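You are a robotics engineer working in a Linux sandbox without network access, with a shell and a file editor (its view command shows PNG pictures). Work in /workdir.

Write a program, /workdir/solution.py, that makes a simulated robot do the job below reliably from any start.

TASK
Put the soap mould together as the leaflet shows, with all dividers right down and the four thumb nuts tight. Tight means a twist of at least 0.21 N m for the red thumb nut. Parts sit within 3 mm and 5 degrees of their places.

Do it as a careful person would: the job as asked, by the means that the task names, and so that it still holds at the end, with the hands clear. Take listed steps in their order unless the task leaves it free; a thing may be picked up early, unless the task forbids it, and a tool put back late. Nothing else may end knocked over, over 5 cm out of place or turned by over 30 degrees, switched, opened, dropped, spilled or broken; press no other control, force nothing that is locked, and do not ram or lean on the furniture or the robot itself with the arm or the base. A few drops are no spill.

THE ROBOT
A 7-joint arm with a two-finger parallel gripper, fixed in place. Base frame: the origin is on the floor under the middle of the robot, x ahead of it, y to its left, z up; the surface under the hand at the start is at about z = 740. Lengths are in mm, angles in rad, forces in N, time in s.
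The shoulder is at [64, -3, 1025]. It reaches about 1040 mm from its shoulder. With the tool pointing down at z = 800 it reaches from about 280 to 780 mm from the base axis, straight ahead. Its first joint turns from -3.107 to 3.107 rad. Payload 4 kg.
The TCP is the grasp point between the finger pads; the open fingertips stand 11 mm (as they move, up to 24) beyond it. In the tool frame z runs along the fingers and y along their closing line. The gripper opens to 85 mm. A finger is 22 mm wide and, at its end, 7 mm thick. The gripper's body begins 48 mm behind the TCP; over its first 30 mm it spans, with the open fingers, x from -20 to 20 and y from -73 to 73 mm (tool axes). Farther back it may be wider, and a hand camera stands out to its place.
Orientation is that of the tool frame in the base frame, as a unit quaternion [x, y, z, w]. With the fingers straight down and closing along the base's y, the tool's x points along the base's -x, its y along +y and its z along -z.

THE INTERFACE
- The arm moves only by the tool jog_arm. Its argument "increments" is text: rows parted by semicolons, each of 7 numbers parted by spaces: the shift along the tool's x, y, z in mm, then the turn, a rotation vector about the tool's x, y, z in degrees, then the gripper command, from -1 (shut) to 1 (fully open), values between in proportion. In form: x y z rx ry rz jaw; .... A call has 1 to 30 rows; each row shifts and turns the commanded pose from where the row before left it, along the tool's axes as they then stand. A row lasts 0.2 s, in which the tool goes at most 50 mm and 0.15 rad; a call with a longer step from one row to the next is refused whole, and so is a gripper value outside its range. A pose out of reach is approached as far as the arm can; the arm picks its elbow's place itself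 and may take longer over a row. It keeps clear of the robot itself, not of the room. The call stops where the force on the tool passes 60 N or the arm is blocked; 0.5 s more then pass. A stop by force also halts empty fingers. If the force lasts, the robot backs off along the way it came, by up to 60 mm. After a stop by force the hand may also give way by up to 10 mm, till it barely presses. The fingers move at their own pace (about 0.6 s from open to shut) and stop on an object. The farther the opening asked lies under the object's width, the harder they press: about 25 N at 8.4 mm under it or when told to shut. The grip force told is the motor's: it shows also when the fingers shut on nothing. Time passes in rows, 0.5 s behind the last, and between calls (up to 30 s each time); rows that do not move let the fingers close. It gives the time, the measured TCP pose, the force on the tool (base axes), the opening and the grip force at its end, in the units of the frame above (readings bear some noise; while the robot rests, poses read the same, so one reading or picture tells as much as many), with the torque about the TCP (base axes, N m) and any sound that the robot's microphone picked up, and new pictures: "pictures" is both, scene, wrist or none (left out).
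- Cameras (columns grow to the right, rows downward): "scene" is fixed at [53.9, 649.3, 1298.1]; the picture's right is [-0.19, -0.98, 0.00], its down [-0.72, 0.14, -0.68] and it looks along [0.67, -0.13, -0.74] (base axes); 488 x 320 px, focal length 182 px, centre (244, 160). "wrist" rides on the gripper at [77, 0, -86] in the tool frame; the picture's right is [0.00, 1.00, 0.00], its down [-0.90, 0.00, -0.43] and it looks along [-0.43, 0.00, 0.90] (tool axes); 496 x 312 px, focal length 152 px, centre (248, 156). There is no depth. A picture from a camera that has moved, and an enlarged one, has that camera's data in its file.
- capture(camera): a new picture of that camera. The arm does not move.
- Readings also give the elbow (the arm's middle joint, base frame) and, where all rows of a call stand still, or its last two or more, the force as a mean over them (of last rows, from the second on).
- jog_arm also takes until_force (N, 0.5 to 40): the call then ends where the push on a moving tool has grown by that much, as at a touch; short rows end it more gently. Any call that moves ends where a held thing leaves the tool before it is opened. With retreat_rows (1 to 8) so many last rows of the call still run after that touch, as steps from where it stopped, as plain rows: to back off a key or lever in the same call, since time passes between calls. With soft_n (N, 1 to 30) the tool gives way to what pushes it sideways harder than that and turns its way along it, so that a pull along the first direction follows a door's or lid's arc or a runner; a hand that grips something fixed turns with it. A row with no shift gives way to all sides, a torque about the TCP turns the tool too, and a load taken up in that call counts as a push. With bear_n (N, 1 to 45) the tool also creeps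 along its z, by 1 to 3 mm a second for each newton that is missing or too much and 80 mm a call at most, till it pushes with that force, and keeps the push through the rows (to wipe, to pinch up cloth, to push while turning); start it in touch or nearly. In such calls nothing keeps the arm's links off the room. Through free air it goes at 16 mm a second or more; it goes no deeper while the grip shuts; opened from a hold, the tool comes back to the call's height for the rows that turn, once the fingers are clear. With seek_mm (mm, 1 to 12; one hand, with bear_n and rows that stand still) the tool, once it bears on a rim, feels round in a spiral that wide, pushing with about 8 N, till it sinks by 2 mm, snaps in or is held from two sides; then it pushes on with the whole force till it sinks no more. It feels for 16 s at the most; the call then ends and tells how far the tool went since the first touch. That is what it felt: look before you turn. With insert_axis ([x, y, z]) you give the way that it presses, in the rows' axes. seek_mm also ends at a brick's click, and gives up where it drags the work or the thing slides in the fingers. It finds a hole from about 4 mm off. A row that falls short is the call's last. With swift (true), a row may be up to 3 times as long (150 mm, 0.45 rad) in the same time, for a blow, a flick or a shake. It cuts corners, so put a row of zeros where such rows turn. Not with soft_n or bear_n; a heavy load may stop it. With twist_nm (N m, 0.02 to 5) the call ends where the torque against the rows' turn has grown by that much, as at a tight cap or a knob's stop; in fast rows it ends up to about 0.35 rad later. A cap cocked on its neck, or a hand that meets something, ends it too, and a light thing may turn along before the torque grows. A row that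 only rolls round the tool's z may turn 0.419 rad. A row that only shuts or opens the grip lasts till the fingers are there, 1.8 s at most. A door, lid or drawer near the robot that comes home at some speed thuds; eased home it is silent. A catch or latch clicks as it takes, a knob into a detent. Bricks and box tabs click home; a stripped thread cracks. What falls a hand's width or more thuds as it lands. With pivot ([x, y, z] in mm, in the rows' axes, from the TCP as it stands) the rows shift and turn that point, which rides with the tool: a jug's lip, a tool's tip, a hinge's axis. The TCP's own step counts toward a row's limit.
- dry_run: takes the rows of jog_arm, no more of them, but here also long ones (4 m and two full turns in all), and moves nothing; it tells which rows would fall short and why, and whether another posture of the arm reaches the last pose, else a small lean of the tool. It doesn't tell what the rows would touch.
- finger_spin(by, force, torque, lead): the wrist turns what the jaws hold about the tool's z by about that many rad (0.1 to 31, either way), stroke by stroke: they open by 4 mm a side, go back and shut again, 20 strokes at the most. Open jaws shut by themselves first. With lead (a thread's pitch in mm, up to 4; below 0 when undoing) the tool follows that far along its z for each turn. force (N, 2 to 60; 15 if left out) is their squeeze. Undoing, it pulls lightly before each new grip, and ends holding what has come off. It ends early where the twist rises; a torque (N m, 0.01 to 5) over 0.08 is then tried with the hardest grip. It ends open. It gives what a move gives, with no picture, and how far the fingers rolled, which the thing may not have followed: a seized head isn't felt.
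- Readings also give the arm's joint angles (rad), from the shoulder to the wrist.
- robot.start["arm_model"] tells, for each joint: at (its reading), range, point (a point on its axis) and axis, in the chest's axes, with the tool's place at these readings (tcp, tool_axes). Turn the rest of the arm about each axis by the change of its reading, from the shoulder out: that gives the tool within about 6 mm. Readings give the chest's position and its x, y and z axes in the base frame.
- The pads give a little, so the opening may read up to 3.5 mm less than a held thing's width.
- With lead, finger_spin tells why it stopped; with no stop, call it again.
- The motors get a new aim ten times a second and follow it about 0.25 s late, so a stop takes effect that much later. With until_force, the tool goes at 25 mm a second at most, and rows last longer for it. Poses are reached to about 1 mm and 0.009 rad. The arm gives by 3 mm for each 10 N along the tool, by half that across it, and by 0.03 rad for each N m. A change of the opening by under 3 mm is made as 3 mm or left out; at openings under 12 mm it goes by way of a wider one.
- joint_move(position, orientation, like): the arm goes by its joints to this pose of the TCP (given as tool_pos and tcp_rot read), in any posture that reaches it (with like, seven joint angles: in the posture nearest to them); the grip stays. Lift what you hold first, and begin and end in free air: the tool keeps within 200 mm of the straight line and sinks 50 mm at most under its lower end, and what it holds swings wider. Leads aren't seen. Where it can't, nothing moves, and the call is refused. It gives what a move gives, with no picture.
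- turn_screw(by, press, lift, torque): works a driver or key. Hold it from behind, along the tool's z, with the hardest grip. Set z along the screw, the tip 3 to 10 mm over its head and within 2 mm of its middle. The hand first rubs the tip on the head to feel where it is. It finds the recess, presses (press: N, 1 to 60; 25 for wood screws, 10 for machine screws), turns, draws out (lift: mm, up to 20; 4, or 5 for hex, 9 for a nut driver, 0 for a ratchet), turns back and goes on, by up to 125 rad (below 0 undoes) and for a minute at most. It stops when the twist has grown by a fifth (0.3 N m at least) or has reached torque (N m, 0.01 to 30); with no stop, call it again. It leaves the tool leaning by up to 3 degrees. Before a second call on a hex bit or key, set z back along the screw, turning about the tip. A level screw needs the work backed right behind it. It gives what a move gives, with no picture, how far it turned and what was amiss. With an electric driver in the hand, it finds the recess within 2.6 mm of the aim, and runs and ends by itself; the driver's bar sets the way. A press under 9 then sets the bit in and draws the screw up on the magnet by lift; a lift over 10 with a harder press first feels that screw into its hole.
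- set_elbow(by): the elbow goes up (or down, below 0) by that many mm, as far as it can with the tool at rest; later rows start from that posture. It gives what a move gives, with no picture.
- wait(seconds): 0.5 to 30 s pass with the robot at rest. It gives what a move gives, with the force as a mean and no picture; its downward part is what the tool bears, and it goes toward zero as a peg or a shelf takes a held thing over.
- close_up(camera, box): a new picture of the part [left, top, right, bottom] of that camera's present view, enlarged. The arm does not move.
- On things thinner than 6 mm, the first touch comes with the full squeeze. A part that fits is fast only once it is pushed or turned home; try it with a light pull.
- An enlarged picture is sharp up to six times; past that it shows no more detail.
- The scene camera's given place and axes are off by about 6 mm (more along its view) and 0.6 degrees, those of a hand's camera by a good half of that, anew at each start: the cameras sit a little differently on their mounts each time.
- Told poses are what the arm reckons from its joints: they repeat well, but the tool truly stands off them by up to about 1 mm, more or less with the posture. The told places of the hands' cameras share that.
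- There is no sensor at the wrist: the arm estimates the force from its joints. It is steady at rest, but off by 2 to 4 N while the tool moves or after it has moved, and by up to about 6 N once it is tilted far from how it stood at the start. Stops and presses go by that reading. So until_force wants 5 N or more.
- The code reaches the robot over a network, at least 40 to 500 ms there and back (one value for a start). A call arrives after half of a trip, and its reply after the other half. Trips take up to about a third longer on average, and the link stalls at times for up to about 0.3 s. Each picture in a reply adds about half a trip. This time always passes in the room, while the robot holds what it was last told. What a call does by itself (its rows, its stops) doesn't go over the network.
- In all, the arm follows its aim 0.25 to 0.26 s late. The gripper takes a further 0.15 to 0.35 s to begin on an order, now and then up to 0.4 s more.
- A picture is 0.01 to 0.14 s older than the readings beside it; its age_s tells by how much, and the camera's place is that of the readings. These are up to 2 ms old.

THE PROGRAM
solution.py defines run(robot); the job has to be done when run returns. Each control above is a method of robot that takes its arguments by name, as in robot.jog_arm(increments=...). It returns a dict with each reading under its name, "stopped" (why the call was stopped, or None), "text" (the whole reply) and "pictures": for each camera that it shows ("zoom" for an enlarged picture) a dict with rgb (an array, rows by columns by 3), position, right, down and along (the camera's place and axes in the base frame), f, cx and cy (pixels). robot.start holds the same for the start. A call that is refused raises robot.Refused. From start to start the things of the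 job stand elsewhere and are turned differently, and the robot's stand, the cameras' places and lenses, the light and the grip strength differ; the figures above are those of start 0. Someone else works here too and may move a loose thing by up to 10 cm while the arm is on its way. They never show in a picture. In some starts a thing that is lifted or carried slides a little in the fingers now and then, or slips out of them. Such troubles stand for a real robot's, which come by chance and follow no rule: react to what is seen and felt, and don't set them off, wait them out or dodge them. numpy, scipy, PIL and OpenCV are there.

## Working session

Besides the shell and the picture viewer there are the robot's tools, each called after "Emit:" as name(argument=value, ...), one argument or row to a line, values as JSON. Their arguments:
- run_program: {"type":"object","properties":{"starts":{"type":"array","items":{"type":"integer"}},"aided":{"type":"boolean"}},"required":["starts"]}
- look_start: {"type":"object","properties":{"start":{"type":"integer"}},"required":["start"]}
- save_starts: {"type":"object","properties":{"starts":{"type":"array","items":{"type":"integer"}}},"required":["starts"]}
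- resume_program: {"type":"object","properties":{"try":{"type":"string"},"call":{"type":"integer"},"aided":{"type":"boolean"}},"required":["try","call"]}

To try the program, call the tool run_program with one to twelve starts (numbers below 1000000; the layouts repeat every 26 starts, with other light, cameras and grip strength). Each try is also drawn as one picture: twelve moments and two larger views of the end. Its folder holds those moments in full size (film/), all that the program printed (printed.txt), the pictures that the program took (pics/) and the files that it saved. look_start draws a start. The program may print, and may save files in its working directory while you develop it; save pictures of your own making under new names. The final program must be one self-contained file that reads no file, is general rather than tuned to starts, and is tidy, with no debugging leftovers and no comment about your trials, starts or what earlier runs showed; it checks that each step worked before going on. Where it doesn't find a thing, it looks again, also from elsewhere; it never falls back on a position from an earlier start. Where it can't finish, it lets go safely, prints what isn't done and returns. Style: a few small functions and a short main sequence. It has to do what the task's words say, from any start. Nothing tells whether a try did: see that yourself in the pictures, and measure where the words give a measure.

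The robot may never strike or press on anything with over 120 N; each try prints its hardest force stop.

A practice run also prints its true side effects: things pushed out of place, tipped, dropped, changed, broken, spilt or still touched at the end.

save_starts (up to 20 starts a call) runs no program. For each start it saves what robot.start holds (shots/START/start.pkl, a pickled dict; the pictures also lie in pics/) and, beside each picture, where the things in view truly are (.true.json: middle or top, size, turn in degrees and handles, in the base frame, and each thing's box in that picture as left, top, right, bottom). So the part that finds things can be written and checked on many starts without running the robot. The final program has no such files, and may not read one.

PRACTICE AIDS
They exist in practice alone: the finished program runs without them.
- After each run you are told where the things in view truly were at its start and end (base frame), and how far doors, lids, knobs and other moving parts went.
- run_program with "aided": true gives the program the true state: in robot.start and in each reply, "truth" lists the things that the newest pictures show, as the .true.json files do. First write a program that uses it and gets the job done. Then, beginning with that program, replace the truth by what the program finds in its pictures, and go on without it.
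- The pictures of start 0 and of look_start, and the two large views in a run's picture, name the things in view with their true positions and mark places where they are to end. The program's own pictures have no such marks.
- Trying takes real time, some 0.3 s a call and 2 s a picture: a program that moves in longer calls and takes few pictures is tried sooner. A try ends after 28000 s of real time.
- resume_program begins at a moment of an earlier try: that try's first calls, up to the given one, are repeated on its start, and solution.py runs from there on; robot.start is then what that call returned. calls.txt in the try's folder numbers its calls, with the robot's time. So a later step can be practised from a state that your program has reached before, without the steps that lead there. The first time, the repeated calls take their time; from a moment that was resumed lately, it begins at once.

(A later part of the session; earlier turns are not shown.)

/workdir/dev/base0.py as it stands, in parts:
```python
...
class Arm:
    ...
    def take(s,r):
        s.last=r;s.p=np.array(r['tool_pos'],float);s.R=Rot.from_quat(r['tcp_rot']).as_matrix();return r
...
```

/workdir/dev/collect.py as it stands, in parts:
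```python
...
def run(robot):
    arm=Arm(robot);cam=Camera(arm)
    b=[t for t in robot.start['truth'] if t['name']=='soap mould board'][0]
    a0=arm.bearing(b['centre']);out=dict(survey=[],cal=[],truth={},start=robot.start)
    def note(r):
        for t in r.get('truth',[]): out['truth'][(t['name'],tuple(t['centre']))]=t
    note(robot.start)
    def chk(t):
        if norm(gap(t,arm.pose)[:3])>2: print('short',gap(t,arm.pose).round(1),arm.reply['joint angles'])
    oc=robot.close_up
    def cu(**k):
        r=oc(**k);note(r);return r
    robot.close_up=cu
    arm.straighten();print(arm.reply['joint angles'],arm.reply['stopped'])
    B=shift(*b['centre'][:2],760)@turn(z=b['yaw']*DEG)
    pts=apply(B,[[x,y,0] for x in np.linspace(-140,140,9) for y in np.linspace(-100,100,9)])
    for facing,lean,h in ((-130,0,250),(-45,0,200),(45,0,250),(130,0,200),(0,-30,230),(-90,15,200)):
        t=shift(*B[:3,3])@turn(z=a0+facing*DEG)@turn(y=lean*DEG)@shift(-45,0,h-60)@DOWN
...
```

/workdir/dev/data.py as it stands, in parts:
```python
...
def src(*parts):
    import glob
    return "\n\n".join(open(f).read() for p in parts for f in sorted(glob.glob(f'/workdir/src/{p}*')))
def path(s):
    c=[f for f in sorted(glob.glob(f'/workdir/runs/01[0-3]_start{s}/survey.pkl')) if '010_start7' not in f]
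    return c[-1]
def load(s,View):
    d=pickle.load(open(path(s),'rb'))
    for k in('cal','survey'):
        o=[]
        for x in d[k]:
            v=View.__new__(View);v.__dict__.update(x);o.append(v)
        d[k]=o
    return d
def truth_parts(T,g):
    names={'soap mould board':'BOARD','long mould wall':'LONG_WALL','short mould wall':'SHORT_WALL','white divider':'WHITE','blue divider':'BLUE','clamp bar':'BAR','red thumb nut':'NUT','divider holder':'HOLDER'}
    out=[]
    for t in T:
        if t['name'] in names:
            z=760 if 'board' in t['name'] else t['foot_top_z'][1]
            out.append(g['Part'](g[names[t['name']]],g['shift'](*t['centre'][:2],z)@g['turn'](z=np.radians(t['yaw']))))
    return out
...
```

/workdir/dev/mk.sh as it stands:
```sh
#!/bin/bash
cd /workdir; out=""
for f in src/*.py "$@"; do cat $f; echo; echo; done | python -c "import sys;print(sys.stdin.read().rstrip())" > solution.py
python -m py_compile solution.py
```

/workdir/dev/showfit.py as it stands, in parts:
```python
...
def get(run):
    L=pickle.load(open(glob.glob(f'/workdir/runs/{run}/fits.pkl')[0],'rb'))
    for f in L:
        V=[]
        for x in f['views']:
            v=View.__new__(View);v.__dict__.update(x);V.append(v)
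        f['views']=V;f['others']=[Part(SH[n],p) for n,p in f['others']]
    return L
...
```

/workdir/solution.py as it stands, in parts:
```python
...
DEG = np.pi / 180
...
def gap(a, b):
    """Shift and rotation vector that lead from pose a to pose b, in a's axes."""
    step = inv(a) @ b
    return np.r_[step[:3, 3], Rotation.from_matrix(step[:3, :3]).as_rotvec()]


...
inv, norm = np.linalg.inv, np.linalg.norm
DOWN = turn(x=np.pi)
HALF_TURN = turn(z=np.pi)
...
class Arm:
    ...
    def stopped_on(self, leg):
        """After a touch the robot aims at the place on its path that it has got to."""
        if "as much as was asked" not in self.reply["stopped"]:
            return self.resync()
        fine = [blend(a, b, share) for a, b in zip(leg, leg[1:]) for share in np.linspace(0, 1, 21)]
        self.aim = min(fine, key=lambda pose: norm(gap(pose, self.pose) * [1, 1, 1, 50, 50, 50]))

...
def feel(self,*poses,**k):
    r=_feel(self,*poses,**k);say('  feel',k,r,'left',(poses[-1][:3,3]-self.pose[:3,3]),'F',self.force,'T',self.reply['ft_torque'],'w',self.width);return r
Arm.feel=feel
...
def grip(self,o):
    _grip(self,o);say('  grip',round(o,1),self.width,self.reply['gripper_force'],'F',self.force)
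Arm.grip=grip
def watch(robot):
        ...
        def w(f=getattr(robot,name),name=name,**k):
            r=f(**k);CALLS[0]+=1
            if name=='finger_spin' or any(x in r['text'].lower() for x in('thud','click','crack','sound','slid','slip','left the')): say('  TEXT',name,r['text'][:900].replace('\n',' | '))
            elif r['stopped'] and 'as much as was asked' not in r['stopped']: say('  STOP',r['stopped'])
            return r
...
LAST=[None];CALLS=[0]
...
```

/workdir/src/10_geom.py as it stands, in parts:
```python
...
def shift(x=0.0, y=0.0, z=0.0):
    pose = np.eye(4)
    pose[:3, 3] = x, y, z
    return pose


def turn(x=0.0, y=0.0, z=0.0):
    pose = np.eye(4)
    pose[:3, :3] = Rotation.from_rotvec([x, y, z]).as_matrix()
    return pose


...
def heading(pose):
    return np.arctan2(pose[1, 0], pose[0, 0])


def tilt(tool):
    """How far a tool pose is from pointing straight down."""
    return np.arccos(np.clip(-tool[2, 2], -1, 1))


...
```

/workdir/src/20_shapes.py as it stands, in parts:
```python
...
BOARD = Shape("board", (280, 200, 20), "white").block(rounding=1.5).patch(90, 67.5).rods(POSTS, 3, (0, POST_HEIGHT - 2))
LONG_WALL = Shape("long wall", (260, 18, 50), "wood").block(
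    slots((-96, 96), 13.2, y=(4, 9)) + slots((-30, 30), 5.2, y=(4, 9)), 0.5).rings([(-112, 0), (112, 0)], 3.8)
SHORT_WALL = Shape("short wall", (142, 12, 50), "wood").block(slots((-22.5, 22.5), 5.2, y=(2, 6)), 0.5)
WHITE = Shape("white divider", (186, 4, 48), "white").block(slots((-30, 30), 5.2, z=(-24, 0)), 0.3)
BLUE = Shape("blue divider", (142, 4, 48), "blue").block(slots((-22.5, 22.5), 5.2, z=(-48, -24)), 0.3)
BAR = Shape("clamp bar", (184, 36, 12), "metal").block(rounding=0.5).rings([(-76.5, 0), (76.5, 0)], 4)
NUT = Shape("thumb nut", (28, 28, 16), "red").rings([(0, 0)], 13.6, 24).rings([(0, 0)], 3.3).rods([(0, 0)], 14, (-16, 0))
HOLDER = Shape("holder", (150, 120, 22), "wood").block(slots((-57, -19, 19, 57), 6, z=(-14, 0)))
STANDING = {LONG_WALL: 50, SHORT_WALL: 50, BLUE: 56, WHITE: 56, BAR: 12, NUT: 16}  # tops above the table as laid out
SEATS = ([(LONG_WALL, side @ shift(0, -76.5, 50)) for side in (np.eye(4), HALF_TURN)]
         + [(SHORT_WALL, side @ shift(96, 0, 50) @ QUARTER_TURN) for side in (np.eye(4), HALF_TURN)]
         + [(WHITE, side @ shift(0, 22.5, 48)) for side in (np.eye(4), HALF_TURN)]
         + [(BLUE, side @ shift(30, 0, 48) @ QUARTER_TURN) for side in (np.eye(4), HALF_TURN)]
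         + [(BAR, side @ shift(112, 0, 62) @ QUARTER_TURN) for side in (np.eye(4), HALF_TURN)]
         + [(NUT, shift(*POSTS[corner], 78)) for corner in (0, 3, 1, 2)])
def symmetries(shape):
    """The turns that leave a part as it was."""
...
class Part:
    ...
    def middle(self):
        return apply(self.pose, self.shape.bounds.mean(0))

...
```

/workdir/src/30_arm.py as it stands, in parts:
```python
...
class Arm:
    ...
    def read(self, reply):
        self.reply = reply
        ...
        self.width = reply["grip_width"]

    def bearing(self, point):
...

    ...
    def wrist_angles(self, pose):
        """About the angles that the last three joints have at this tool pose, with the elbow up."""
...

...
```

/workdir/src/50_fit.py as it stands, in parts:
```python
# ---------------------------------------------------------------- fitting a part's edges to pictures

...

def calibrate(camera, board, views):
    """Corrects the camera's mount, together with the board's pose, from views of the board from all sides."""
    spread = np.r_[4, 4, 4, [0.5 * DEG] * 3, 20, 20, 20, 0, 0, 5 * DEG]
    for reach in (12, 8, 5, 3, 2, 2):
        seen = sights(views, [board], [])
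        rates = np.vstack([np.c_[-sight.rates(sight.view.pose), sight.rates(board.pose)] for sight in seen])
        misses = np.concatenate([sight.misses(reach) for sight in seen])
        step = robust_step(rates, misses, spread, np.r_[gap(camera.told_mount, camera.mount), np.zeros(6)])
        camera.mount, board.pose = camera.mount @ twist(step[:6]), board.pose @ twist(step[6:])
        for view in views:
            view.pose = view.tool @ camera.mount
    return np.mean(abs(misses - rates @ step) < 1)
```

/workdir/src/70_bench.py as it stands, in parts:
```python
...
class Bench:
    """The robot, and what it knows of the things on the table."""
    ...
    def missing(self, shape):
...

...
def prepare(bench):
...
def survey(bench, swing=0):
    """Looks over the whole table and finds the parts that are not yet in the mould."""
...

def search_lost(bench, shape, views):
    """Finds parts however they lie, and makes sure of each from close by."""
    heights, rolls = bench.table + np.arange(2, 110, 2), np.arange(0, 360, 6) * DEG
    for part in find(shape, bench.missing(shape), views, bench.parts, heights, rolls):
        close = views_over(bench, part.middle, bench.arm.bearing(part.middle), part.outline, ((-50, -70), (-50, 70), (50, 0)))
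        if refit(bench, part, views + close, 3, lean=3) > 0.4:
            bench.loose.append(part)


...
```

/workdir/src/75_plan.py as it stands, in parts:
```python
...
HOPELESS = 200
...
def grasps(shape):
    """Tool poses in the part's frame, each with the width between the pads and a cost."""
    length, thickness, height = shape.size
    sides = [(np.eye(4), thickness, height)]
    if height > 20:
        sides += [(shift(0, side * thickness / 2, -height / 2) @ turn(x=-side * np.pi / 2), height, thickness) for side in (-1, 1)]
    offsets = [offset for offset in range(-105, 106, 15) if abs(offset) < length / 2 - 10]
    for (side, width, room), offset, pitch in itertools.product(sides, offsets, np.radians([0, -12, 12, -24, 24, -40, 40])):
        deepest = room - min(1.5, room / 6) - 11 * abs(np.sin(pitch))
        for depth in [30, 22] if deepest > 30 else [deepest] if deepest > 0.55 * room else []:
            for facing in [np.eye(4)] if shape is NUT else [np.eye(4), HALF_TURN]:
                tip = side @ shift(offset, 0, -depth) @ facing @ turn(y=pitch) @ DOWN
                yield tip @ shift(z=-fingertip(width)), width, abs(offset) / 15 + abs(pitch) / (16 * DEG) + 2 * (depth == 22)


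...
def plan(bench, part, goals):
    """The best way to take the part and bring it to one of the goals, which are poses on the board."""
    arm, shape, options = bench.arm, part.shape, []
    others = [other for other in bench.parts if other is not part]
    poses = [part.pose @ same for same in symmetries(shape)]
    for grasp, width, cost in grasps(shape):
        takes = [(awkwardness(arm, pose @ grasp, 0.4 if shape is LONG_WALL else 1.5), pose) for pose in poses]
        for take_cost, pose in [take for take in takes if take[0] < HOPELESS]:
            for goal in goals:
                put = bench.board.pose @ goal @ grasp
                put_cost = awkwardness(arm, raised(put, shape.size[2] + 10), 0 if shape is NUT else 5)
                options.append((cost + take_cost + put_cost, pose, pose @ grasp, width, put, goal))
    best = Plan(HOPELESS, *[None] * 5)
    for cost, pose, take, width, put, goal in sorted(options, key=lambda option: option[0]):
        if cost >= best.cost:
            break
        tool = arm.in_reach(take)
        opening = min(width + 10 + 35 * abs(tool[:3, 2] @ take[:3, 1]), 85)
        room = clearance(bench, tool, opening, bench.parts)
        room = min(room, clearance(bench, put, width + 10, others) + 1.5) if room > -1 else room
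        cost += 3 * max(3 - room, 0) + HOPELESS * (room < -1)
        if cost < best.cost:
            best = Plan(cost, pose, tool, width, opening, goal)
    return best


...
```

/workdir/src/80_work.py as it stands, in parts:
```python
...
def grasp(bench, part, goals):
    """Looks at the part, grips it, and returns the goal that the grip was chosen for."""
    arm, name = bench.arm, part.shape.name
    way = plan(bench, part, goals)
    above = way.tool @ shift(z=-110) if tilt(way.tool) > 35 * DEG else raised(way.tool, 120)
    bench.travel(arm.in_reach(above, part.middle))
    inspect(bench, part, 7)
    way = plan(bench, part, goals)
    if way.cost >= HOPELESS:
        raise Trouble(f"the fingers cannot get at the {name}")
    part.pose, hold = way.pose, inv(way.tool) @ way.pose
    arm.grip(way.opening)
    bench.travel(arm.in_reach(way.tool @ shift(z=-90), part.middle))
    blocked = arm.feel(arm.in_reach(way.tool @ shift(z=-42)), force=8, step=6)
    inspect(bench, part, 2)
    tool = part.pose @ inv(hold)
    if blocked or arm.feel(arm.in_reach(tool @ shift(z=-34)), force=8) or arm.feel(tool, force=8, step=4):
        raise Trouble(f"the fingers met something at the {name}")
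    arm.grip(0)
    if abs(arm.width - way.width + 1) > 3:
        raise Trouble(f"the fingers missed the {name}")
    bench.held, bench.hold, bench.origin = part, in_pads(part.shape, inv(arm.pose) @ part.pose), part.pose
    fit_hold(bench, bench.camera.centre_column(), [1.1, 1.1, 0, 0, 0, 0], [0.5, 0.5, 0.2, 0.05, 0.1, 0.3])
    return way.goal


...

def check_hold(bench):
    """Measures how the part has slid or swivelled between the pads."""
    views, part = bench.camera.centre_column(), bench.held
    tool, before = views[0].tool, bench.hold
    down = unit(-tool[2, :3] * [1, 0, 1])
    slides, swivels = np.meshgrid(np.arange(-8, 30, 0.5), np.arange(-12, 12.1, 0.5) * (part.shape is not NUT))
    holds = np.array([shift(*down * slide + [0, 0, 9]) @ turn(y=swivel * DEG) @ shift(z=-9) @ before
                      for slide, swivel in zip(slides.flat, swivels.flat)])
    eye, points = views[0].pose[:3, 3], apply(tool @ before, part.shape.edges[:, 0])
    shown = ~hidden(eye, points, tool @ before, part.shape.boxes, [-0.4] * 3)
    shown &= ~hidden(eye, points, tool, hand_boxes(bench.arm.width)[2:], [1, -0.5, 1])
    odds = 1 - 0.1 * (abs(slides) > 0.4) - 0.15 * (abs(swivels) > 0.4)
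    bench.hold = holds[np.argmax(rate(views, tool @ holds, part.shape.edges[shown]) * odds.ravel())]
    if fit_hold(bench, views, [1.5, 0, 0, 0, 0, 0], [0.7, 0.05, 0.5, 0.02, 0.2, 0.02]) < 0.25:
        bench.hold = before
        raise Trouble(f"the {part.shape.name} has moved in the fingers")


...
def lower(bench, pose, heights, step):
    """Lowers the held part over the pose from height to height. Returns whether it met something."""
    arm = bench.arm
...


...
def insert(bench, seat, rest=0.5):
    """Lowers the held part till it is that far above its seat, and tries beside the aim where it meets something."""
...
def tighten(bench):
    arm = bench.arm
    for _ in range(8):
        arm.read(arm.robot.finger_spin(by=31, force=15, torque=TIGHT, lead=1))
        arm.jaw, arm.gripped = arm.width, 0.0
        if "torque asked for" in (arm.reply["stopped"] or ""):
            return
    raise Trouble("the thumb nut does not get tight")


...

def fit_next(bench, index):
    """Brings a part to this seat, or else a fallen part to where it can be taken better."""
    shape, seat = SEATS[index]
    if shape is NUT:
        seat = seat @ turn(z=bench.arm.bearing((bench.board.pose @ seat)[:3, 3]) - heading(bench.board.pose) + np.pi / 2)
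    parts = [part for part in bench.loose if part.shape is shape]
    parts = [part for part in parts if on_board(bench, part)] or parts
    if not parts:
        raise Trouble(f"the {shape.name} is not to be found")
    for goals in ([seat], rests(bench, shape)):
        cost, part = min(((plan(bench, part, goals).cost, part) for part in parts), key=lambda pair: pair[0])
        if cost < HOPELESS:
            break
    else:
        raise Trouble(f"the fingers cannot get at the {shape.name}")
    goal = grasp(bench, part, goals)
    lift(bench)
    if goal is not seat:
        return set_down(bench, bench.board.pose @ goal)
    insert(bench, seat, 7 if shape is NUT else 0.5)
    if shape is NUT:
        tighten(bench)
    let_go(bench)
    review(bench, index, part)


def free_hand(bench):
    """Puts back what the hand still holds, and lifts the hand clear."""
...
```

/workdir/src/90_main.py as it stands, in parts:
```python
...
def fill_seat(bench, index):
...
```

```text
        self.reply = reply
        self.pose = shift(*reply["tool_pos"]) @ turn(*Rotation.from_quat(reply["tcp_rot"]).as_rotvec())
        self.width = reply["grip_width"]

    def bearing(self, point):
        return np.arctan2(point[1] - self.shoulder[1], point[0] - self.shoulder[0])

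    def wrist(self, pose):
        return pose[:3, 3] - pose[:3, 2] * self.hand_length

    def wrist_angles(self, pose):
        """About the angles that the last three joints have at this tool pose, with the elbow up."""
        ahead = self.wrist(pose) - self.shoulder
        slope = np.arctan2(norm(ahead[:2]), ahead[2]) + corner_angle(norm(ahead), *self.links)
        hand = inv(turn(z=np.arctan2(ahead[1], ahead[0])) @ turn(y=slope)) @ pose @ HALF_TURN
        return np.array([np.arctan2(hand[1, 2], hand[0, 2]), np.arccos(hand[2, 2]), -np.arctan2(hand[2, 1], -hand[2, 0])])

    def in_reach(self, pose, pivot=None):
        """The pose, leant about the pivot as little as brings it into reach."""
        pivot = pose[:3, 3] if pivot is None else pivot
        hand, back = self.wrist(pose) - pivot, self.shoulder - pivot
        distance = norm(hand - back)
        now, wanted = corner_angle(norm(hand), norm(back), np.array([distance, np.clip(distance, *self.span)]))
        return shift(*pivot) @ turn(*unit(np.cross(back, hand)) * (wanted - now)) @ shift(*-pivot) @ pose

    def follow(self, poses, step=40.0, **options):
        """Goes through the poses in straight lines. Returns whether a force ended the move."""
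        path = [self.pose]
        for pose in poses:
            start, six = path[-1], gap(path[-1], pose)
            count = int(max(norm(six[:3]) / step, norm(six[3:]) / 0.13)) + 1
            path += [blend(start, pose, (i + 1) / count) for i in range(count)]
        path += [path[-1]] * 2
        for first in range(0, len(path) - 1, 30):
            leg = path[first:first + 31]
            rows = [np.r_[gap(a, b) / [1, 1, 1, DEG, DEG, DEG], self.jaw / 42.5 - 1] for a, b in zip(leg, leg[1:])]
            text = ";".join(" ".join(f"{value:.4f}" for value in row) for row in rows)
            self.read(self.robot.jog_arm(increments=text, **options))
            if self.width < self.gripped - 2.5:
                raise Trouble("the part slipped out of the fingers")
            if self.reply["stopped"]:
                return True
        return False

    def go(self, *poses, **options):
        """A move through free air."""
        if self.follow(poses, **options):
            raise Trouble("the arm was stopped: " + self.reply["stopped"])

    def feel(self, *poses, force=7.0, step=3.0):
        """A slow move that ends at a touch. Returns whether it touched."""
        return self.follow(poses, step, until_force=force)

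    def grip(self, opening):
        self.jaw = float(np.clip(opening, 0, 85))
        self.read(self.robot.jog_arm(increments=f"0 0 0 0 0 0 {self.jaw / 42.5 - 1:.4f}"))
        self.gripped = 0.0 if opening else self.width

    def straighten(self):
        """Takes the plain elbow-up posture, with the empty hand high above the table."""
        bearing, facing = self.bearing(self.pose[:3, 3]), np.clip(self.reply["joint angles"][6], -2.2, 2.2)
        for radius, height in ((380, 1090), (330, 1150), (450, 1120)):
            home = self.cartesian([radius, bearing, height, facing, 0, 0, 0])
            try:
                self.read(self.robot.joint_move(position=home[:3, 3].tolist(),
                                                orientation=Rotation.from_matrix(home[:3, :3]).as_quat().tolist(),
                                                like=[float(bearing), 0.2, 0, 1.5, 0, 1.4, float(facing)]))
                break
            except self.robot.Refused:
                self.read(self.robot.set_elbow(by=150))

    def polar(self, pose):
        """Radius, bearing, height, heading against the bearing, and lean of a tool pose."""
        bearing = self.bearing(pose[:3, 3])
        axis = np.cross([0, 0, -1], pose[:3, 2])
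        lean = axis * np.arctan2(norm(axis), -pose[2, 2]) / max(norm(axis), 1e-9)
        facing = wrap(heading(turn(*-lean) @ pose) - bearing)
        radius = norm(pose[:2, 3] - self.shoulder[:2])
        return np.r_[radius, bearing, pose[2, 3], facing, apply(turn(z=-bearing), lean)]

    def cartesian(self, polar):bash: git: command not found
```

```bash
cd /workdir; rm -f .gitignore; cat > dev/debug.py <<'E'
import pickle,time,traceback
np.set_printoptions(suppress=True,linewidth=200,precision=2)
U=np.array([1,1,1,DEG,DEG,DEG]);B=[None];T0=time.time();CALLS=[0];NOW=[0];NFIT=[0];TRUTH=[[]];EVENTS=[]
LOGFILE=open('log.txt','w',buffering=1);FITS=open('fits.pkl','wb')
def say(*a): print(f'[{NOW[0]:.0f} c{CALLS[0]}]',*a,file=LOGFILE)
def event(*a): say('EVENT',*a);EVENTS.append(f'[{NOW[0]:.0f}] '+' '.join(map(str,a)))
def rec(views): return [dict(call=v.call,pose=v.pose,tool=v.tool,opening=v.opening,focal=v.focal,centre=v.centre) for v in views]
def plist(P): return [(p.shape.name,p.pose) for p in P]
def dump(**k): pickle.dump(k,FITS);FITS.flush();NFIT[0]+=1
def hook(name,owner=None):
    def deco(f):
        orig=getattr(owner,name) if owner else globals()[name]
        def w(*a,**k): return f(orig,*a,**k)
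        if owner: setattr(owner,name,w)
        else: globals()[name]=w
    return deco
@hook('tile',Camera)
def _(o,self,box):
    v=o(self,box);v.call=CALLS[0];return v
@hook('fit')
def _(o,group,views,others,span,spread):
    part=group[0];g0=plist(group);p0=part.pose;q=o(group,views,others,span,spread)
    if np.max(span)>1 or q<.4: say('  fit',NFIT[0],part.shape.name,'q%.2f'%q,gap(p0,part.pose)/U,'n',len(views))
    dump(kind='fit',shape=part.shape.name,p0=p0,p1=part.pose,group=g0,views=rec(views),others=plist([x for x in others if x is not part]),span=span,spread=spread,q=q)
    return q
def nearest_truth(part):
    T=[t for t in TRUTH[0] if t['name'].split()[-1]==part.shape.name.split()[-1] and t['name'].split()[0] in part.shape.name+'red']
    return min(T,key=lambda t:norm(part.middle-t['centre'])) if T else None
@hook('check_hold')
def _(o,bench):
    h0=bench.hold;c0=CALLS[0];TRUTH[0]=[]
    try: o(bench)
    finally:
        p=Part(bench.held.shape,bench.arm.pose@bench.hold);t=nearest_truth(p);R=bench.arm.pose[:3,:3];d=gap(h0,bench.hold)/U
        err=(np.array(t['centre'])-p.middle)@R if t else None
        say('  HOLD',NFIT[0],p.shape.name,'changed',d,'true-est',err,t and (t['tilt'],t['foot_top_z']))
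        if norm(d[:3])>1.5 or abs(d[4])>1 or (t and norm(err)>2.2): event('hold',p.shape.name,'changed',d[[0,2,4]].round(1),'err',err if err is None else err.round(1))
        dump(kind='hold',shape=p.shape.name,h0=h0,h1=bench.hold,views=rec(COLUMN[0]),truth=t,width=bench.arm.width)
COLUMN=[None]
@hook('centre_column',Camera)
def _(o,self):
    COLUMN[0]=o(self);return COLUMN[0]
@hook('feel',Arm)
def _(o,self,*poses,**k):
    r=o(self,*poses,**k);say('  feel',k,r,'left',(poses[-1][:3,3]-self.pose[:3,3]),(gap(self.pose,poses[-1])/U)[3:],'F',self.reply['force'],'w',self.width);return r
@hook('go',Arm)
def _(o,self,*poses,**k):
    o(self,*poses,**k);g=gap(self.pose,poses[-1])/U
    if norm(g[:3])>3 or norm(g[3:])>2: event('short',g.round(1),self.reply['joint angles'],self.reply['text'][-200:])
@hook('grip',Arm)
def _(o,self,w):
    o(self,w);say('  grip',round(w,1),self.width,self.reply['gripper_force'],'F',self.reply['force'],'J',self.reply['joint angles'],'pred',self.wrist_angles(self.pose))
@hook('plan')
def _(o,bench,part,goals):
    t=time.time();w=o(bench,part,goals)
    say('  plan',part.shape.name,len(goals),'cost %.1f'%w.cost,*([] if w.pose is None else['w',w.width,'open %.0f'%w.opening,(gap(w.pose@DOWN,w.tool)/U).round(),'tilt %.0f'%(tilt(w.tool)/DEG)]),'%.1fs'%(time.time()-t));return w
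@hook('review')
def _(o,bench,index,part):
    TRUTH[0]=[]
    try: o(bench,index,part)
    finally:
        t=nearest_truth(part);e=min((gap(bench.board.pose@SEATS[index][1],part.pose@s)/U for s in symmetries(part.shape)),key=norm)
        say('PLACED',index,part.shape.name,index in bench.seated,e,t and t['foot_top_z'])
        if index not in bench.seated or norm(e[:3])>1.5: event('placed',index,part.shape.name,index in bench.seated,e.round(1))
@hook('fit_next')
def _(o,bench,index):
    save_state(bench,index);say('PART',index,SEATS[index][0].name)
    try: o(bench,index)
    except Exception as e:
        event('trouble',index,str(e)[:100]);say(traceback.format_exc()[-600:] if not isinstance(e,Trouble) else [f.name for f in traceback.extract_tb(e.__traceback__) if f.name not in('w','_')]);raise
@hook('search_lost')
def _(o,bench,shape,views):
    T=[t for t in TRUTH[0] if t['name'].split()[-1]==shape.name.split()[-1]];T=list({tuple(t['centre']):t for t in T}.values())
    dump(kind='lost',shape=shape.name,views=rec(views),parts=plist(bench.parts),truth=T,table=bench.table,missing=bench.missing(shape));n=len(bench.loose);i=NFIT[0]-1
    o(bench,shape,views)
    event('lost',i,shape.name,'found',[(p.middle.round(),p.pose[2,:3].round(2),(p.middle-nearest_truth(p)['centre']).round(1) if nearest_truth(p) else None) for p in bench.loose[n:]])
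    say('   truth',T)
@hook('survey')
def _(o,bench,*a):
    TRUTH[0]=[];r=o(bench,*a);say('SURVEY missing',{s.name:bench.missing(s) for s in STANDING if bench.missing(s)});return r
@hook('calibrate')
def _(o,camera,board,views):
    q=o(camera,board,views);say('cal',q,gap(camera.told_mount,camera.mount)/U,board.pose[:3,3]);return q
def watch(robot):
    for name in('jog_arm','finger_spin','joint_move','wait','close_up','capture','set_elbow','dry_run'):
        def w(f=getattr(robot,name),name=name,**k):
            CALLS[0]+=1;r=f(**k);NOW[0]=r.get('time_s',NOW[0])
            if name=='close_up': TRUTH[0]=TRUTH[0]+r.get('truth',[]);return r
            tail=r['text'].split('chest axes')[-1].split('\n',1)[-1].split('truth')[0][:400].replace('\n',' | ')
            if name=='finger_spin': say('  spin',r['tool_pos'],r['ft_torque'],tail)
            elif any(x in r['text'].lower() for x in('thud','click','crack','sound','slid','slip','left the')): event('text',tail[:120])
            elif r['stopped'] and 'as much as was asked' not in r['stopped']: event('stop',r['stopped'][:120])
            return r
        setattr(robot,name,w)
SH={s.name:s for s in(BOARD,LONG_WALL,SHORT_WALL,WHITE,BLUE,BAR,NUT,HOLDER)}
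def save_state(b,index):
    st={k:v for k,v in b.arm.robot.start.items() if k!='pictures'};st['pictures']=dict(wrist=b.arm.robot.start['pictures']['wrist'])
    pickle.dump(dict(index=index,board=b.board.pose,holders=plist(b.holders),loose=plist(b.loose),seated={k:(p.shape.name,p.pose) for k,p in b.seated.items()},mount=b.camera.mount,jaw=b.arm.jaw,start=st,calls=CALLS[0]),open(f'state{CALLS[0]}.pkl','wb'))
def load_state(robot,name):
    d=pickle.load(open(name,'rb'));now=robot.start;robot.start=d['start'];b=Bench(robot);b.arm.read(now);mk=lambda L:[Part(SH[n],p) for n,p in L]
    b.board.pose=d['board'];b.holders=mk(d['holders']);b.loose=mk(d['loose']);b.seated={k:mk([v])[0] for k,v in d['seated'].items()};b.camera.mount=d['mount'];b.arm.jaw=d['jaw']
    return b,d['index']
_print=print
def print(*a,**k):
    if 'file' in k: _print(*a,**k)
    else: say('PRINT',*a)
def finish(b):
    _print('\n'.join(e[:170] for e in EVENTS[:14]));_print('seated',sorted(b.seated),'sim',NOW[0],'real',round(time.time()-T0))
def run(robot):
    watch(robot)
    if RESUME: b,first=load_state(robot,RESUME)
    else: b,first=Bench(robot),0
    B[0]=b
    try:
        if not RESUME: prepare(b);survey(b)
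        for index in range(first,LAST): fill_seat(b,index)
    except (Trouble,robot.Refused) as e: event('STOPPED',e)
    except Exception: _print(traceback.format_exc()[-700:])
    free_hand(b);finish(b)
RESUME=None;LAST=14
E
echo "LAST=10" > dev/opt.py; dev/mk.sh dev/debug.py dev/opt.py; cat > /tmp/a.py <<'E'
import sys;sys.path.insert(0,'/workdir/dev')
from data import *
import time
exec(src('1','2','3','4','5','6','7','8'))
SH={s.name:s for s in(BOARD,LONG_WALL,SHORT_WALL,WHITE,BLUE,BAR,NUT,HOLDER)}
class R: pass
for s in range(26):
    d=load(s,View);f=pickle.load(open(f'/workdir/dev/fitted{s}.pkl','rb'));T=[Part(SH[n],p) for n,p in f['parts']]
    r=R();r.start=d['start'];b=Bench(r);b.board=[p for p in T if p.shape is BOARD][0];b.loose=[p for p in T if p.shape not in(BOARD,HOLDER)]
    if np.sin(b.arm.bearing(b.board.middle)-heading(b.board.pose))<0: b.board.pose=b.board.pose@HALF_TURN
    ds=[t for t in T if t.shape in(WHITE,BLUE)];b.holders=[Part(HOLDER,shift(*np.mean([t.pose[:2,3] for t in ds],0),b.table+22)@turn(z=heading(ds[0].pose)+np.pi/2))]
    out=[];t0=time.time()
    for i,(shape,seat) in enumerate(SEATS):
        if shape is NUT: seat = seat @ turn(z=b.arm.bearing((b.board.pose @ seat)[:3, 3]) - heading(b.board.pose) + np.pi / 2)
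        w,p=min(((plan(b,p,[seat]),p) for p in b.loose if p.shape is shape),key=lambda x:x[0].cost)
        g=gap(w.pose@DOWN,w.tool) if w.pose is not None else np.zeros(6)
        out.append('%.0f'%w.cost+('' if w.pose is None or tilt(w.tool)<.03 and abs(g[0])<12 else '(%.0f,%.0f)'%(tilt(w.tool)/DEG,g[0])))
        b.loose.remove(p);p.pose=b.board.pose@seat;b.seated[i]=p
    print(s,' '.join(out),'%.0fs'%(time.time()-t0))
E
python /tmp/a.py
```

```text
0 0 0 0 0 0 0 0 0 0 0 1 1 1 1 6s
1 0 0 0 0 0 2(0,-30) 0 0 0 0 0 0 0 0 5s
2 0 4(16,-5) 0 2(12,-5) 0 10(6,0) 0 0 0 0 0 0 0 0 6s
3 0 2(4,-0) 0 0 0 0 0 0 1 1 2 3 3 3 9s
4 0 0 0 0 0 0 0 0 0 1 1 2 2 2 8s
5 0 0 0 0 2(0,-30) 4(12,5) 0 0 0 0 0 0 0 0 4s
6 0 2(0,-30) 0 0 0 0 0 0 0 1 2 3 3 4(12,5) 7s
7 0 15(27,-5) 0 0 5(12,-20) 7(40,16) 0 0 0 0 2 2 3 3 9s
8 0 0 0 0 0 0 0 0 0 0 0 0 1 1 5s
9 1(3,-0) 3(24,-10) 0 0 0 2(0,30) 0 0 0 1 1 1 1 1 5s
10 0 3(13,-5) 0 0 1(0,-15) 5(24,-10) 0 0 0 0 0 0 0 0 5s
11 0 0 0 0 0 0 0 0 1 27(15,-80) 1 1 2 2 7s
12 0 0 0 0 0 0 0 0 0 0 1 1 1 2 6s
13 0 2(6,0) 0 0 0 1(0,-15) 0 0 2 3 5 5 5 6 11s
14 0 0 0 0 0 0 0 0 0 1 1 1 2 2 7s
15 0 0 0 0 2(1,15) 11(25,-10) 0 0 0 0 1 1 1 2 6s
16 0 4(25,-10) 0 0 0 0 0 0 0 0 1 2 2 2 8s
17 0 5(12,0) 0 0 0 0 0 0 1 1 1 2 2 2 8s
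18 0 3(24,-10) 0 0 0 0 0 0 0 0 1 1 1 1 6s
19 0 2(12,5) 0 0 3(0,45) 5(24,10) 0 0 1 1 2 2 2 3 8s
20 0 0 0 0 0 2(1,15) 0 0 0 0 0 0 0 0 4s
21 0 1 0 0 2(0,30) 5(12,20) 0 0 0 0 0 0 1 1 6s
22 0 1(4,0) 0 0 0 0 0 0 0 0 1 1 1 1 5s
23 0 0 0 0 0 0 0 0 0 1 0 1 2 2 7s
24 0 0 0 0 1(0,-15) 3(0,-45) 0 0 0 1 4 4 4 4 10s
25 0 0 0 0 0 0 0 0 0 0 1 1 1 2(12,5) 5s
```

```bash
cd /workdir; python - <<'E'
s=open('src/75_plan.py').read()
s=s.replace('''    for (side, width, room), offset, pitch in itertools.product(sides, offsets, np.radians([0, -12, 12, -24, 24, -40, 40])):
''','''    pitches = np.radians([0] if shape is NUT else [0, -12, 12, -24, 24, -40, 40])
    for (side, width, room), offset, pitch in itertools.product(sides, offsets, pitches):
        cost = abs(offset) / 30 + (offset / 25) ** 2 + abs(pitch) / (16 * DEG)
''')
s=s.replace("deepest > 0.55 * room","deepest > 0.48 * room")
s=s.replace("width, abs(offset) / 15 + abs(pitch) / (16 * DEG) + 2 * (depth == 22)","width, cost + 2 * (depth == 22)")
s=s.replace('''        cost += 3 * max(3 - room, 0) + HOPELESS * (room < -1)
''','''        cost += 3 * max(3 - room, 0) + HOPELESS * (room < -1) + 200 * abs(tool[:3, 2] @ take[:3, 0]) * (shape is NUT)
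''')
open('src/75_plan.py','w').write(s)
E
python /tmp/a.py | awk 'NR==7||NR==8||NR==12||NR==16||NR==26'; dev/mk.sh dev/debug.py dev/opt.py
```

```text
6 0 2(0,-30) 0 0 0 0 0 0 0 1 2 3 3 20(6,0) 6s
7 0 15(27,-5) 0 0 5(12,-20) 7(40,16) 0 0 0 0 2 2 3 3 7s
11 0 0 0 0 0 0 0 0 1 22(26,-24) 1 1 2 2 6s
15 0 0 0 0 2(1,15) 11(25,-10) 0 0 0 0 1 1 1 2 6s
25 0 0 0 0 0 0 0 0 0 0 1 1 1 14(5,0) 6s
```

Emit:
run_program(
  starts=[3,7],
  aided=true,
)

```text
start 3: the program ran to its end; ended at 994 s after 665 calls; force stops 0; side effects: none; picture: runs/018_start3/film.png
truly, at the start (base frame, mm): soap mould board middle [498.0, 341.0, 788.0], turned -41.0 degrees; long mould wall middle [316.0, 705.0, 765.0], turned 145.0 degrees; short mould wall middle [272.0, 506.0, 765.0], turned -38.0 degrees; long mould wall middle [261.0, 590.0, 765.0], turned -40.0 degrees; short mould wall middle [264.0, 459.0, 765.0], turned -47.0 degrees; white divider middle [716.0, 114.0, 772.0], turned -68.0 degrees; blue divider middle [646.0, 86.0, 772.0], turned -68.0 degrees; clamp bar middle [201.0, 376.0, 746.0], turned -50.0 degrees; white divider middle [751.0, 128.0, 772.0], turned -68.0 degrees; blue divider middle [681.0, 100.0, 772.0], turned -68.0 degrees; clamp bar middle [536.0, 26.0, 746.0], turned -64.0 degrees; red thumb nut middle [204.0, 261.0, 748.0], turned -75.0 degrees; red thumb nut middle [362.0, 131.0, 748.0], turned 37.0 degrees; red thumb nut middle [317.0, 247.0, 748.0], turned -73.0 degrees; red thumb nut middle [432.0, 163.0, 748.0], turned 3.0 degrees; divider holder middle [698.0, 107.0, 751.0], turned -68.0 degrees
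truly, at the end (base frame, mm): soap mould board middle [498.0, 341.0, 788.0], turned -41.0 degrees; long mould wall middle [548.0, 400.0, 785.0], turned -41.0 degrees; short mould wall middle [572.0, 280.0, 785.0], turned -131.0 degrees; long mould wall middle [447.0, 283.0, 785.0], turned 139.0 degrees; short mould wall middle [426.0, 404.0, 785.0], turned 49.0 degrees; white divider middle [484.0, 325.0, 784.0], turned -40.0 degrees; blue divider middle [521.0, 323.0, 784.0], turned -131.0 degrees; clamp bar middle [583.0, 269.0, 816.0], turned -131.0 degrees; white divider middle [513.0, 359.0, 784.0], turned -40.0 degrees; blue divider middle [475.0, 362.0, 784.0], turned 49.0 degrees; clamp bar middle [413.0, 414.0, 816.0], turned 50.0 degrees; red thumb nut middle [204.0, 261.0, 748.0], turned -75.0 degrees; red thumb nut middle [362.0, 131.0, 748.0], turned 37.0 degrees; red thumb nut middle [317.0, 247.0, 748.0], turned -73.0 degrees; red thumb nut middle [432.0, 163.0, 748.0], turned 3.0 degrees
[316] hold short wall changed [ 0.3 -0.1  3.5] err [ 1.8 -1.1 -0.3]
[321] hold short wall changed [-0.6 -0.1  0. ] err [ 2.2 -0.1 -0.6]
[330] trouble 2 the short wall has moved in the fingers
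[339] hold short wall changed [ 0.   0.2 -0. ] err [ 2.4 -0.8 -1. ]
[469] placed 2 short wall True [ 1.8  0.2 -0.6 -0.  -0.  -0.6]
[499] hold short wall changed [ 0.7 -0.2  0. ] err [-1.6 -0.5  2.2]
[505] hold short wall changed [-0.1  0.  -0. ] err [-1.1 -0.4  2.3]
[690] placed 5 white divider True [ 1.  -1.1 -0.2 -0.6 -0.1  0.6]
[759] placed 6 blue divider True [ 1.8  0.9 -0.2 -0.1 -0.2 -0.1]
[841] placed 7 blue divider True [-0.7 -1.3 -0.5 -0.2  0.1 -0.2]
seated [0, 1, 2, 3, 4, 5, 6, 7, 8, 9] sim 994.0 real 779

start 7: the program ran to its end; ended at 872 s after 709 calls; force stops 0; side effects: none; picture: runs/018_start7/film.png
truly, at the start (base frame, mm): soap mould board middle [576.0, 317.0, 788.0], turned -50.0 degrees; long mould wall middle [458.0, 761.0, 765.0], turned -37.0 degrees; short mould wall middle [300.0, 534.0, 765.0], turned -37.0 degrees; long mould wall middle [345.0, 565.0, 765.0], turned 131.0 degrees; short mould wall middle [286.0, 451.0, 765.0], turned -44.0 degrees; white divider middle [810.0, 144.0, 772.0], turned -52.0 degrees; blue divider middle [750.0, 97.0, 772.0], turned -52.0 degrees; clamp bar middle [261.0, 353.0, 746.0], turned -23.0 degrees; white divider middle [840.0, 167.0, 772.0], turned -52.0 degrees; blue divider middle [780.0, 121.0, 772.0], turned -52.0 degrees; clamp bar middle [679.0, -24.0, 746.0], turned 26.0 degrees; red thumb nut middle [332.0, 234.0, 748.0], turned 90.0 degrees; red thumb nut middle [427.0, 262.0, 748.0], turned -21.0 degrees; red thumb nut middle [377.0, 163.0, 748.0], turned 4.0 degrees; red thumb nut middle [486.0, 166.0, 748.0], turned -106.0 degrees
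truly, at the end (base frame, mm): soap mould board middle [576.0, 317.0, 788.0], turned -50.0 degrees; long mould wall middle [635.0, 367.0, 785.0], turned -50.0 degrees; short mould wall middle [638.0, 243.0, 785.0], turned -140.0 degrees; long mould wall middle [518.0, 267.0, 785.0], turned 130.0 degrees; short mould wall middle [514.0, 390.0, 785.0], turned 40.0 degrees; white divider middle [593.0, 331.0, 784.0], turned -50.0 degrees; blue divider middle [595.0, 294.0, 784.0], turned -140.0 degrees; clamp bar middle [504.0, 402.0, 816.0], turned 41.0 degrees; white divider middle [559.0, 302.0, 784.0], turned -50.0 degrees; blue divider middle [556.0, 339.0, 784.0], turned 40.0 degrees; clamp bar middle [649.0, 232.0, 816.0], turned 41.0 degrees; red thumb nut middle [332.0, 234.0, 748.0], turned 90.0 degrees; red thumb nut middle [427.0, 262.0, 748.0], turned -21.0 degrees; red thumb nut middle [377.0, 163.0, 748.0], turned 4.0 degrees; red thumb nut middle [486.0, 166.0, 748.0], turned -106.0 degrees
[184] hold long wall changed [ 0.2 -0.1  1.8] err [-0.6 -0.1 -0. ]
[363] hold white divider changed [-0.4 -5.4 -0. ] err [-0.5  0.2 -1.8]
[390] hold white divider changed [-0.7  0.3 -0. ] err [-0.8 -0.5 -2. ]
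[414] hold white divider changed [-1.5  0.6 -0.1] err [-2.5  0.4  0.3]
[418] hold white divider changed [ 0.1  0.1 -0.1] err [-2.3  0.2 -0.3]
[422] hold white divider changed [ 0.   0.1 -0. ] err [-2.7  0.   0.2]
[426] hold white divider changed [ 0.3  0.2 -0. ] err [-2.3  0.2  0.1]
[426] trouble 4 the white divider does not go in
[429] short [ 3.9  0.9 -3.  -0.2 -0.3 -0.2] [0.449, 0.958, -0.559, 1.037, 0.684, 1.318, 1.271] .318, 1.271]
elbow: [370.9, 143.1, 1269.1]
joints allow a turn about the to
[434] hold white divider changed [ 1.7 -0.3 -0.1] err [-1.   0.1 -1. ]
[580] hold white divider changed [-0.2 -3.6 -0.1] err [ 0.4 -0.4 -1.1]
[602] hold white divider changed [ 0.7  0.2 -0. ] err [-1.1  0.1  2.4]
[611] hold white divider changed [-0.3 -1.5 -0.1] err [-0.   0.2  0. ]
[616] short [ 0.8 -0.9 -3.1  0.2  0.9  0.1] [1.194, 0.983, 0.487, 1.283, 0.309, 1.086, -1.909] 086, -1.909]
elbow: [194.9, 325.0, 1256.2]
joints allow a turn about the to
seated [0, 1, 2, 3, 4, 5, 6, 7, 8, 9] sim 871.9 real 767
```

```bash
cd /workdir; grep -A42 "PART 2" runs/018_start3/log.txt | head -44 | cut -c1-190; grep PLACED runs/018_start*/log.txt | cut -c1-150
```

```text
[260 c158] PART 2 short wall
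[260 c158]   plan short wall 1 cost 0.0 w 12.0 open 22 [ 0.  0.  6.  0. -0. -0.] tilt 0 0.2s
[260 c158]   plan short wall 1 cost 0.0 w 12.0 open 22 [-0.  0.  6.  0.  0.  0.] tilt 0 0.2s
[260 c158]   plan short wall 1 cost 0.0 w 12.0 open 22 [-0.  0.  6.  0.  0.  0.] tilt 0 0.2s
[268 c161]   fit 49 short wall q0.87 [-0.34  0.7   0.01  0.    0.   -0.47] n 2
[268 c161]   plan short wall 1 cost 0.0 w 12.0 open 22 [-0.  0.  6.  0. -0.  0.] tilt 0 0.2s
[270 c162]   grip 22.0 22.2 0.0 F [-1.3, 1.5, 0.3] J [0.986, 0.616, -0.274, 1.503, 0.188, 1.056, 1.018] pred [-0.01  1.04  1.16]
[275 c164]   feel {'force': 8, 'step': 6} False left [ 0.63 -0.68  0.78] [0.05 0.11 0.32] F [1.6, 0.6, -1.2] w 22.2
[275 c165]   fit 50 short wall q0.91 [-0.01 -0.03  0.02  0.    0.   -0.07] n 1
[278 c166]   feel {'force': 8} False left [-0.54 -0.17 -0.1 ] [ 0.15  0.06 -0.12] F [0.8, 2.4, -2.2] w 22.2
[280 c167]   feel {'force': 8, 'step': 4} False left [ 0.26 -0.07 -0.2 ] [-0.14 -0.32 -0.12] F [0.0, 1.9, -0.2] w 22.2
[282 c168]   grip 0 12.1 31.5 F [0.1, 2.0, -0.3] J [1.011, 0.784, -0.222, 1.634, 0.222, 0.749, 0.983] pred [0.01 0.74 1.17]
[282 c171]   fit 51 short wall q0.72 [-0.36 -0.11  0.2   0.   -0.02 -0.14] n 3
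[290 c176]   fit 52 short wall q0.71 [-0.14 -0.    0.08 -0.   -0.11  0.  ] n 3
[290 c176]   HOLD 53 short wall changed [-0.14 -0.    0.08 -0.   -0.11  0.  ] true-est [ 0.45 -0.51  0.88] (0, [871.0, 921.0])
[290 c178]   fit 54 board q0.92 [ 0.    0.13  0.04 -0.   -0.    0.04] n 2
[296 c179]   feel {'force': 6, 'step': 4} False left [0.38 0.25 1.23] [ 0.04 -0.17  0.08] F [1.4, 1.1, -1.9] w 12.1
[296 c182]   fit 57 short wall q0.76 [-0.09  0.01  0.4   0.   -0.11  0.01] n 3
[296 c182]   HOLD 58 short wall changed [-0.1   0.01 -1.1   0.   -0.11  0.01] true-est [ 0.46 -0.42 -1.02] (0, [819.0, 869.0])
[296 c186]   fit 59 board q0.92 [ 0.25 -0.27  0.    0.    0.   -0.05] n 4
[303 c188]   feel {'force': 6, 'step': 1.3} False left [-0.09  0.67 -0.37] [-0.2   0.24 -0.27] F [-0.6, 1.6, -2.1] w 12.1
[305 c189]   feel {'force': 6, 'step': 1.3} False left [-0.29 -0.63  0.03] [ 0.2  -0.08  0.24] F [-0.1, 1.6, -1.4] w 12.1
[309 c190]   feel {'force': 6, 'step': 1.3} False left [ 0.81 -0.03  0.13] [ 0.2  -0.08  0.24] F [-0.1, 0.5, -0.4] w 12.1
[312 c191]   feel {'force': 6, 'step': 1.3} False left [-0.39  0.17 -0.67] [-0.15  0.14 -0.27] F [0.5, 3.1, -0.8] w 12.1
[316 c192]   feel {'force': 6, 'step': 1.3} False left [-1.09  0.37  0.03] [-0.1   0.03 -0.27] F [-0.4, 1.6, -2.5] w 12.1
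[316 c195]   fit 62 short wall q0.29 [-0.5  -0.03 -0.18 -0.   -0.03  0.  ] n 3
[316 c195]   HOLD 63 short wall changed [ 0.3  -0.03 -0.12 -0.01  3.47  0.  ] true-est [ 1.82 -1.1  -0.3 ] (0, [760.0, 811.0])
[316 c195] EVENT hold short wall changed [ 0.3 -0.1  3.5] err [ 1.8 -1.1 -0.3]
[321 c197]   feel {'force': 6, 'step': 1.3} True left [ 0.83 -0.09 -2.6 ] [ 0.01 -0.09  0.14] F [-0.4, 1.3, -0.2] w 12.1
[321 c200]   fit 64 short wall q0.28 [-0.62 -0.03 -0.12 -0.    0.02  0.  ] n 3
[321 c200]   HOLD 65 short wall changed [-0.62 -0.03 -0.12 -0.    0.02  0.  ] true-est [ 2.25 -0.11 -0.56] (3, [760.0, 818.0])
[321 c200] EVENT hold short wall changed [-0.6 -0.1  0. ] err [ 2.2 -0.1 -0.6]
[325 c202]   feel {'force': 6, 'step': 1.3} True left [ 0.67  0.57 -3.09] [-0.23  0.19  0.14] F [-1.5, -1.1, 0.0] w 12.1
[325 c205]   fit 66 short wall q0.41 [ 0.08 -0.04 -0.16 -0.    0.02  0.  ] n 3
[325 c205]   HOLD 67 short wall changed [ 0.08 -0.04 -0.16 -0.    0.02  0.  ] true-est [ 1.93 -0.58 -0.14] (3, [761.0, 818.0])
[330 c207]   feel {'force': 6, 'step': 1.3} True left [ 0.39  1.   -2.82] [ 0.08  0.1  -0.11] F [-0.7, 0.2, -0.9] w 12.1
[330 c210]   fit 68 short wall q0.17 [-0.17 -0.03 -0.23 -0.   -0.    0.  ] n 3
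[330 c210]   HOLD 69 short wall changed [ 0. -0.  0. -0. -0.  0.] true-est [ 1.31 -0.44 -0.28] (3, [761.0, 818.0])
[330 c210] EVENT trouble 2 the short wall has moved in the fingers
[330 c210] ['fit_next', 'insert', 'check_hold']
[330 c210] PRINT Looking again: the short wall has moved in the fingers.
[339 c215]   fit 70 short wall q0.47 [ 0.02 -0.02  0.15 -0.   -0.03 -0.  ] n 3
[339 c215]   HOLD 71 short wall changed [ 0.02 -0.02  0.15 -0.   -0.03 -0.  ] true-est [ 2.41 -0.8  -0.96] (3, [797.0, 855.0])
--
runs/018_start3/log.txt:[170 c106] PLACED 0 long wall True [ 0.18  0.14 -0.27  0.22  0.13 -0.04] [760.0, 810.0]
runs/018_start3/log.txt:[260 c158] PLACED 1 long wall True [-0.5  -0.1   0.25 -0.38 -0.11 -0.24] [760.0, 810.0]
runs/018_start3/log.txt:[469 c309] PLACED 2 short wall True [ 1.75  0.18 -0.6  -0.04 -0.01 -0.58] [760.0, 810.0]
runs/018_start3/log.txt:[536 c357] PLACED 3 short wall True [ 0.52  0.14  0.13  0.01 -0.02 -0.22] [760.0, 810.0]
runs/018_start3/log.txt:[617 c408] PLACED 4 white divider True [-0.49  1.22 -0.19  0.03  0.14  0.71] [760.0, 808.0]
runs/018_start3/log.txt:[690 c458] PLACED 5 white divider True [ 0.98 -1.12 -0.21 -0.59 -0.1   0.57] [760.0, 808.0]
runs/018_start3/log.txt:[759 c506] PLACED 6 blue divider True [ 1.77  0.92 -0.17 -0.05 -0.15 -0.11] [760.0, 808.0]
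runs/018_start3/log.txt:[841 c556] PLACED 7 blue divider True [-0.69 -1.29 -0.46 -0.2   0.07 -0.17] [760.0, 808.0]
runs/018_start3/log.txt:[913 c609] PLACED 8 clamp bar True [ 0.36  0.4  -0.26  1.06 -0.23  0.06] [810.0, 822.0]
runs/018_start3/log.txt:[984 c662] PLACED 9 clamp bar True [ 0.15 -0.25  0.09 -0.04  0.1   0.42] [810.0, 822.0]
runs/018_start7/log.txt:[148 c109] PLACED 0 long wall True [ 0.12  0.63  0.05  0.05 -0.03  0.03] [760.0, 810.0]
runs/018_start7/log.txt:[220 c159] PLACED 1 long wall True [ 0.3  -0.52  0.05 -0.4  -0.06  0.07] [760.0, 810.0]
runs/018_start7/log.txt:[278 c208] PLACED 2 short wall True [ 0.12  0.18  0.24 -0.22 -0.16  0.63] [760.0, 810.0]
runs/018_start7/log.txt:[335 c257] PLACED 3 short wall True [-0.52  0.2   0.16  0.05  0.02  0.33] [760.0, 810.0]
runs/018_start7/log.txt:[550 c445] PLACED 4 white divider True [ 0.89 -0.23 -0.06 -0.09  0.23  0.24] [760.0, 808.0]
runs/018_start7/log.txt:[623 c503] PLACED 5 white divider True [-0.08  0.14  0.06 -0.44 -0.08  0.02] [760.0, 808.0]
runs/018_start7/log.txt:[685 c551] PLACED 6 blue divider True [-0.4   0.28  0.1  -0.22  0.04 -0.17] [760.0, 808.0]
runs/018_start7/log.txt:[748 c600] PLACED 7 blue divider True [ 0.55 -0.06  0.23 -0.1  -0.13 -0.05] [760.0, 808.0]
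runs/018_start7/log.txt:[800 c652] PLACED 8 clamp bar True [-0.41  0.32  0.17  0.56 -0.11  0.14] [810.0, 822.0]
runs/018_start7/log.txt:[864 c706] PLACED 9 clamp bar True [-0.08 -0.11  0.01 -0.09  0.04  0.22] [810.0, 822.0]
```

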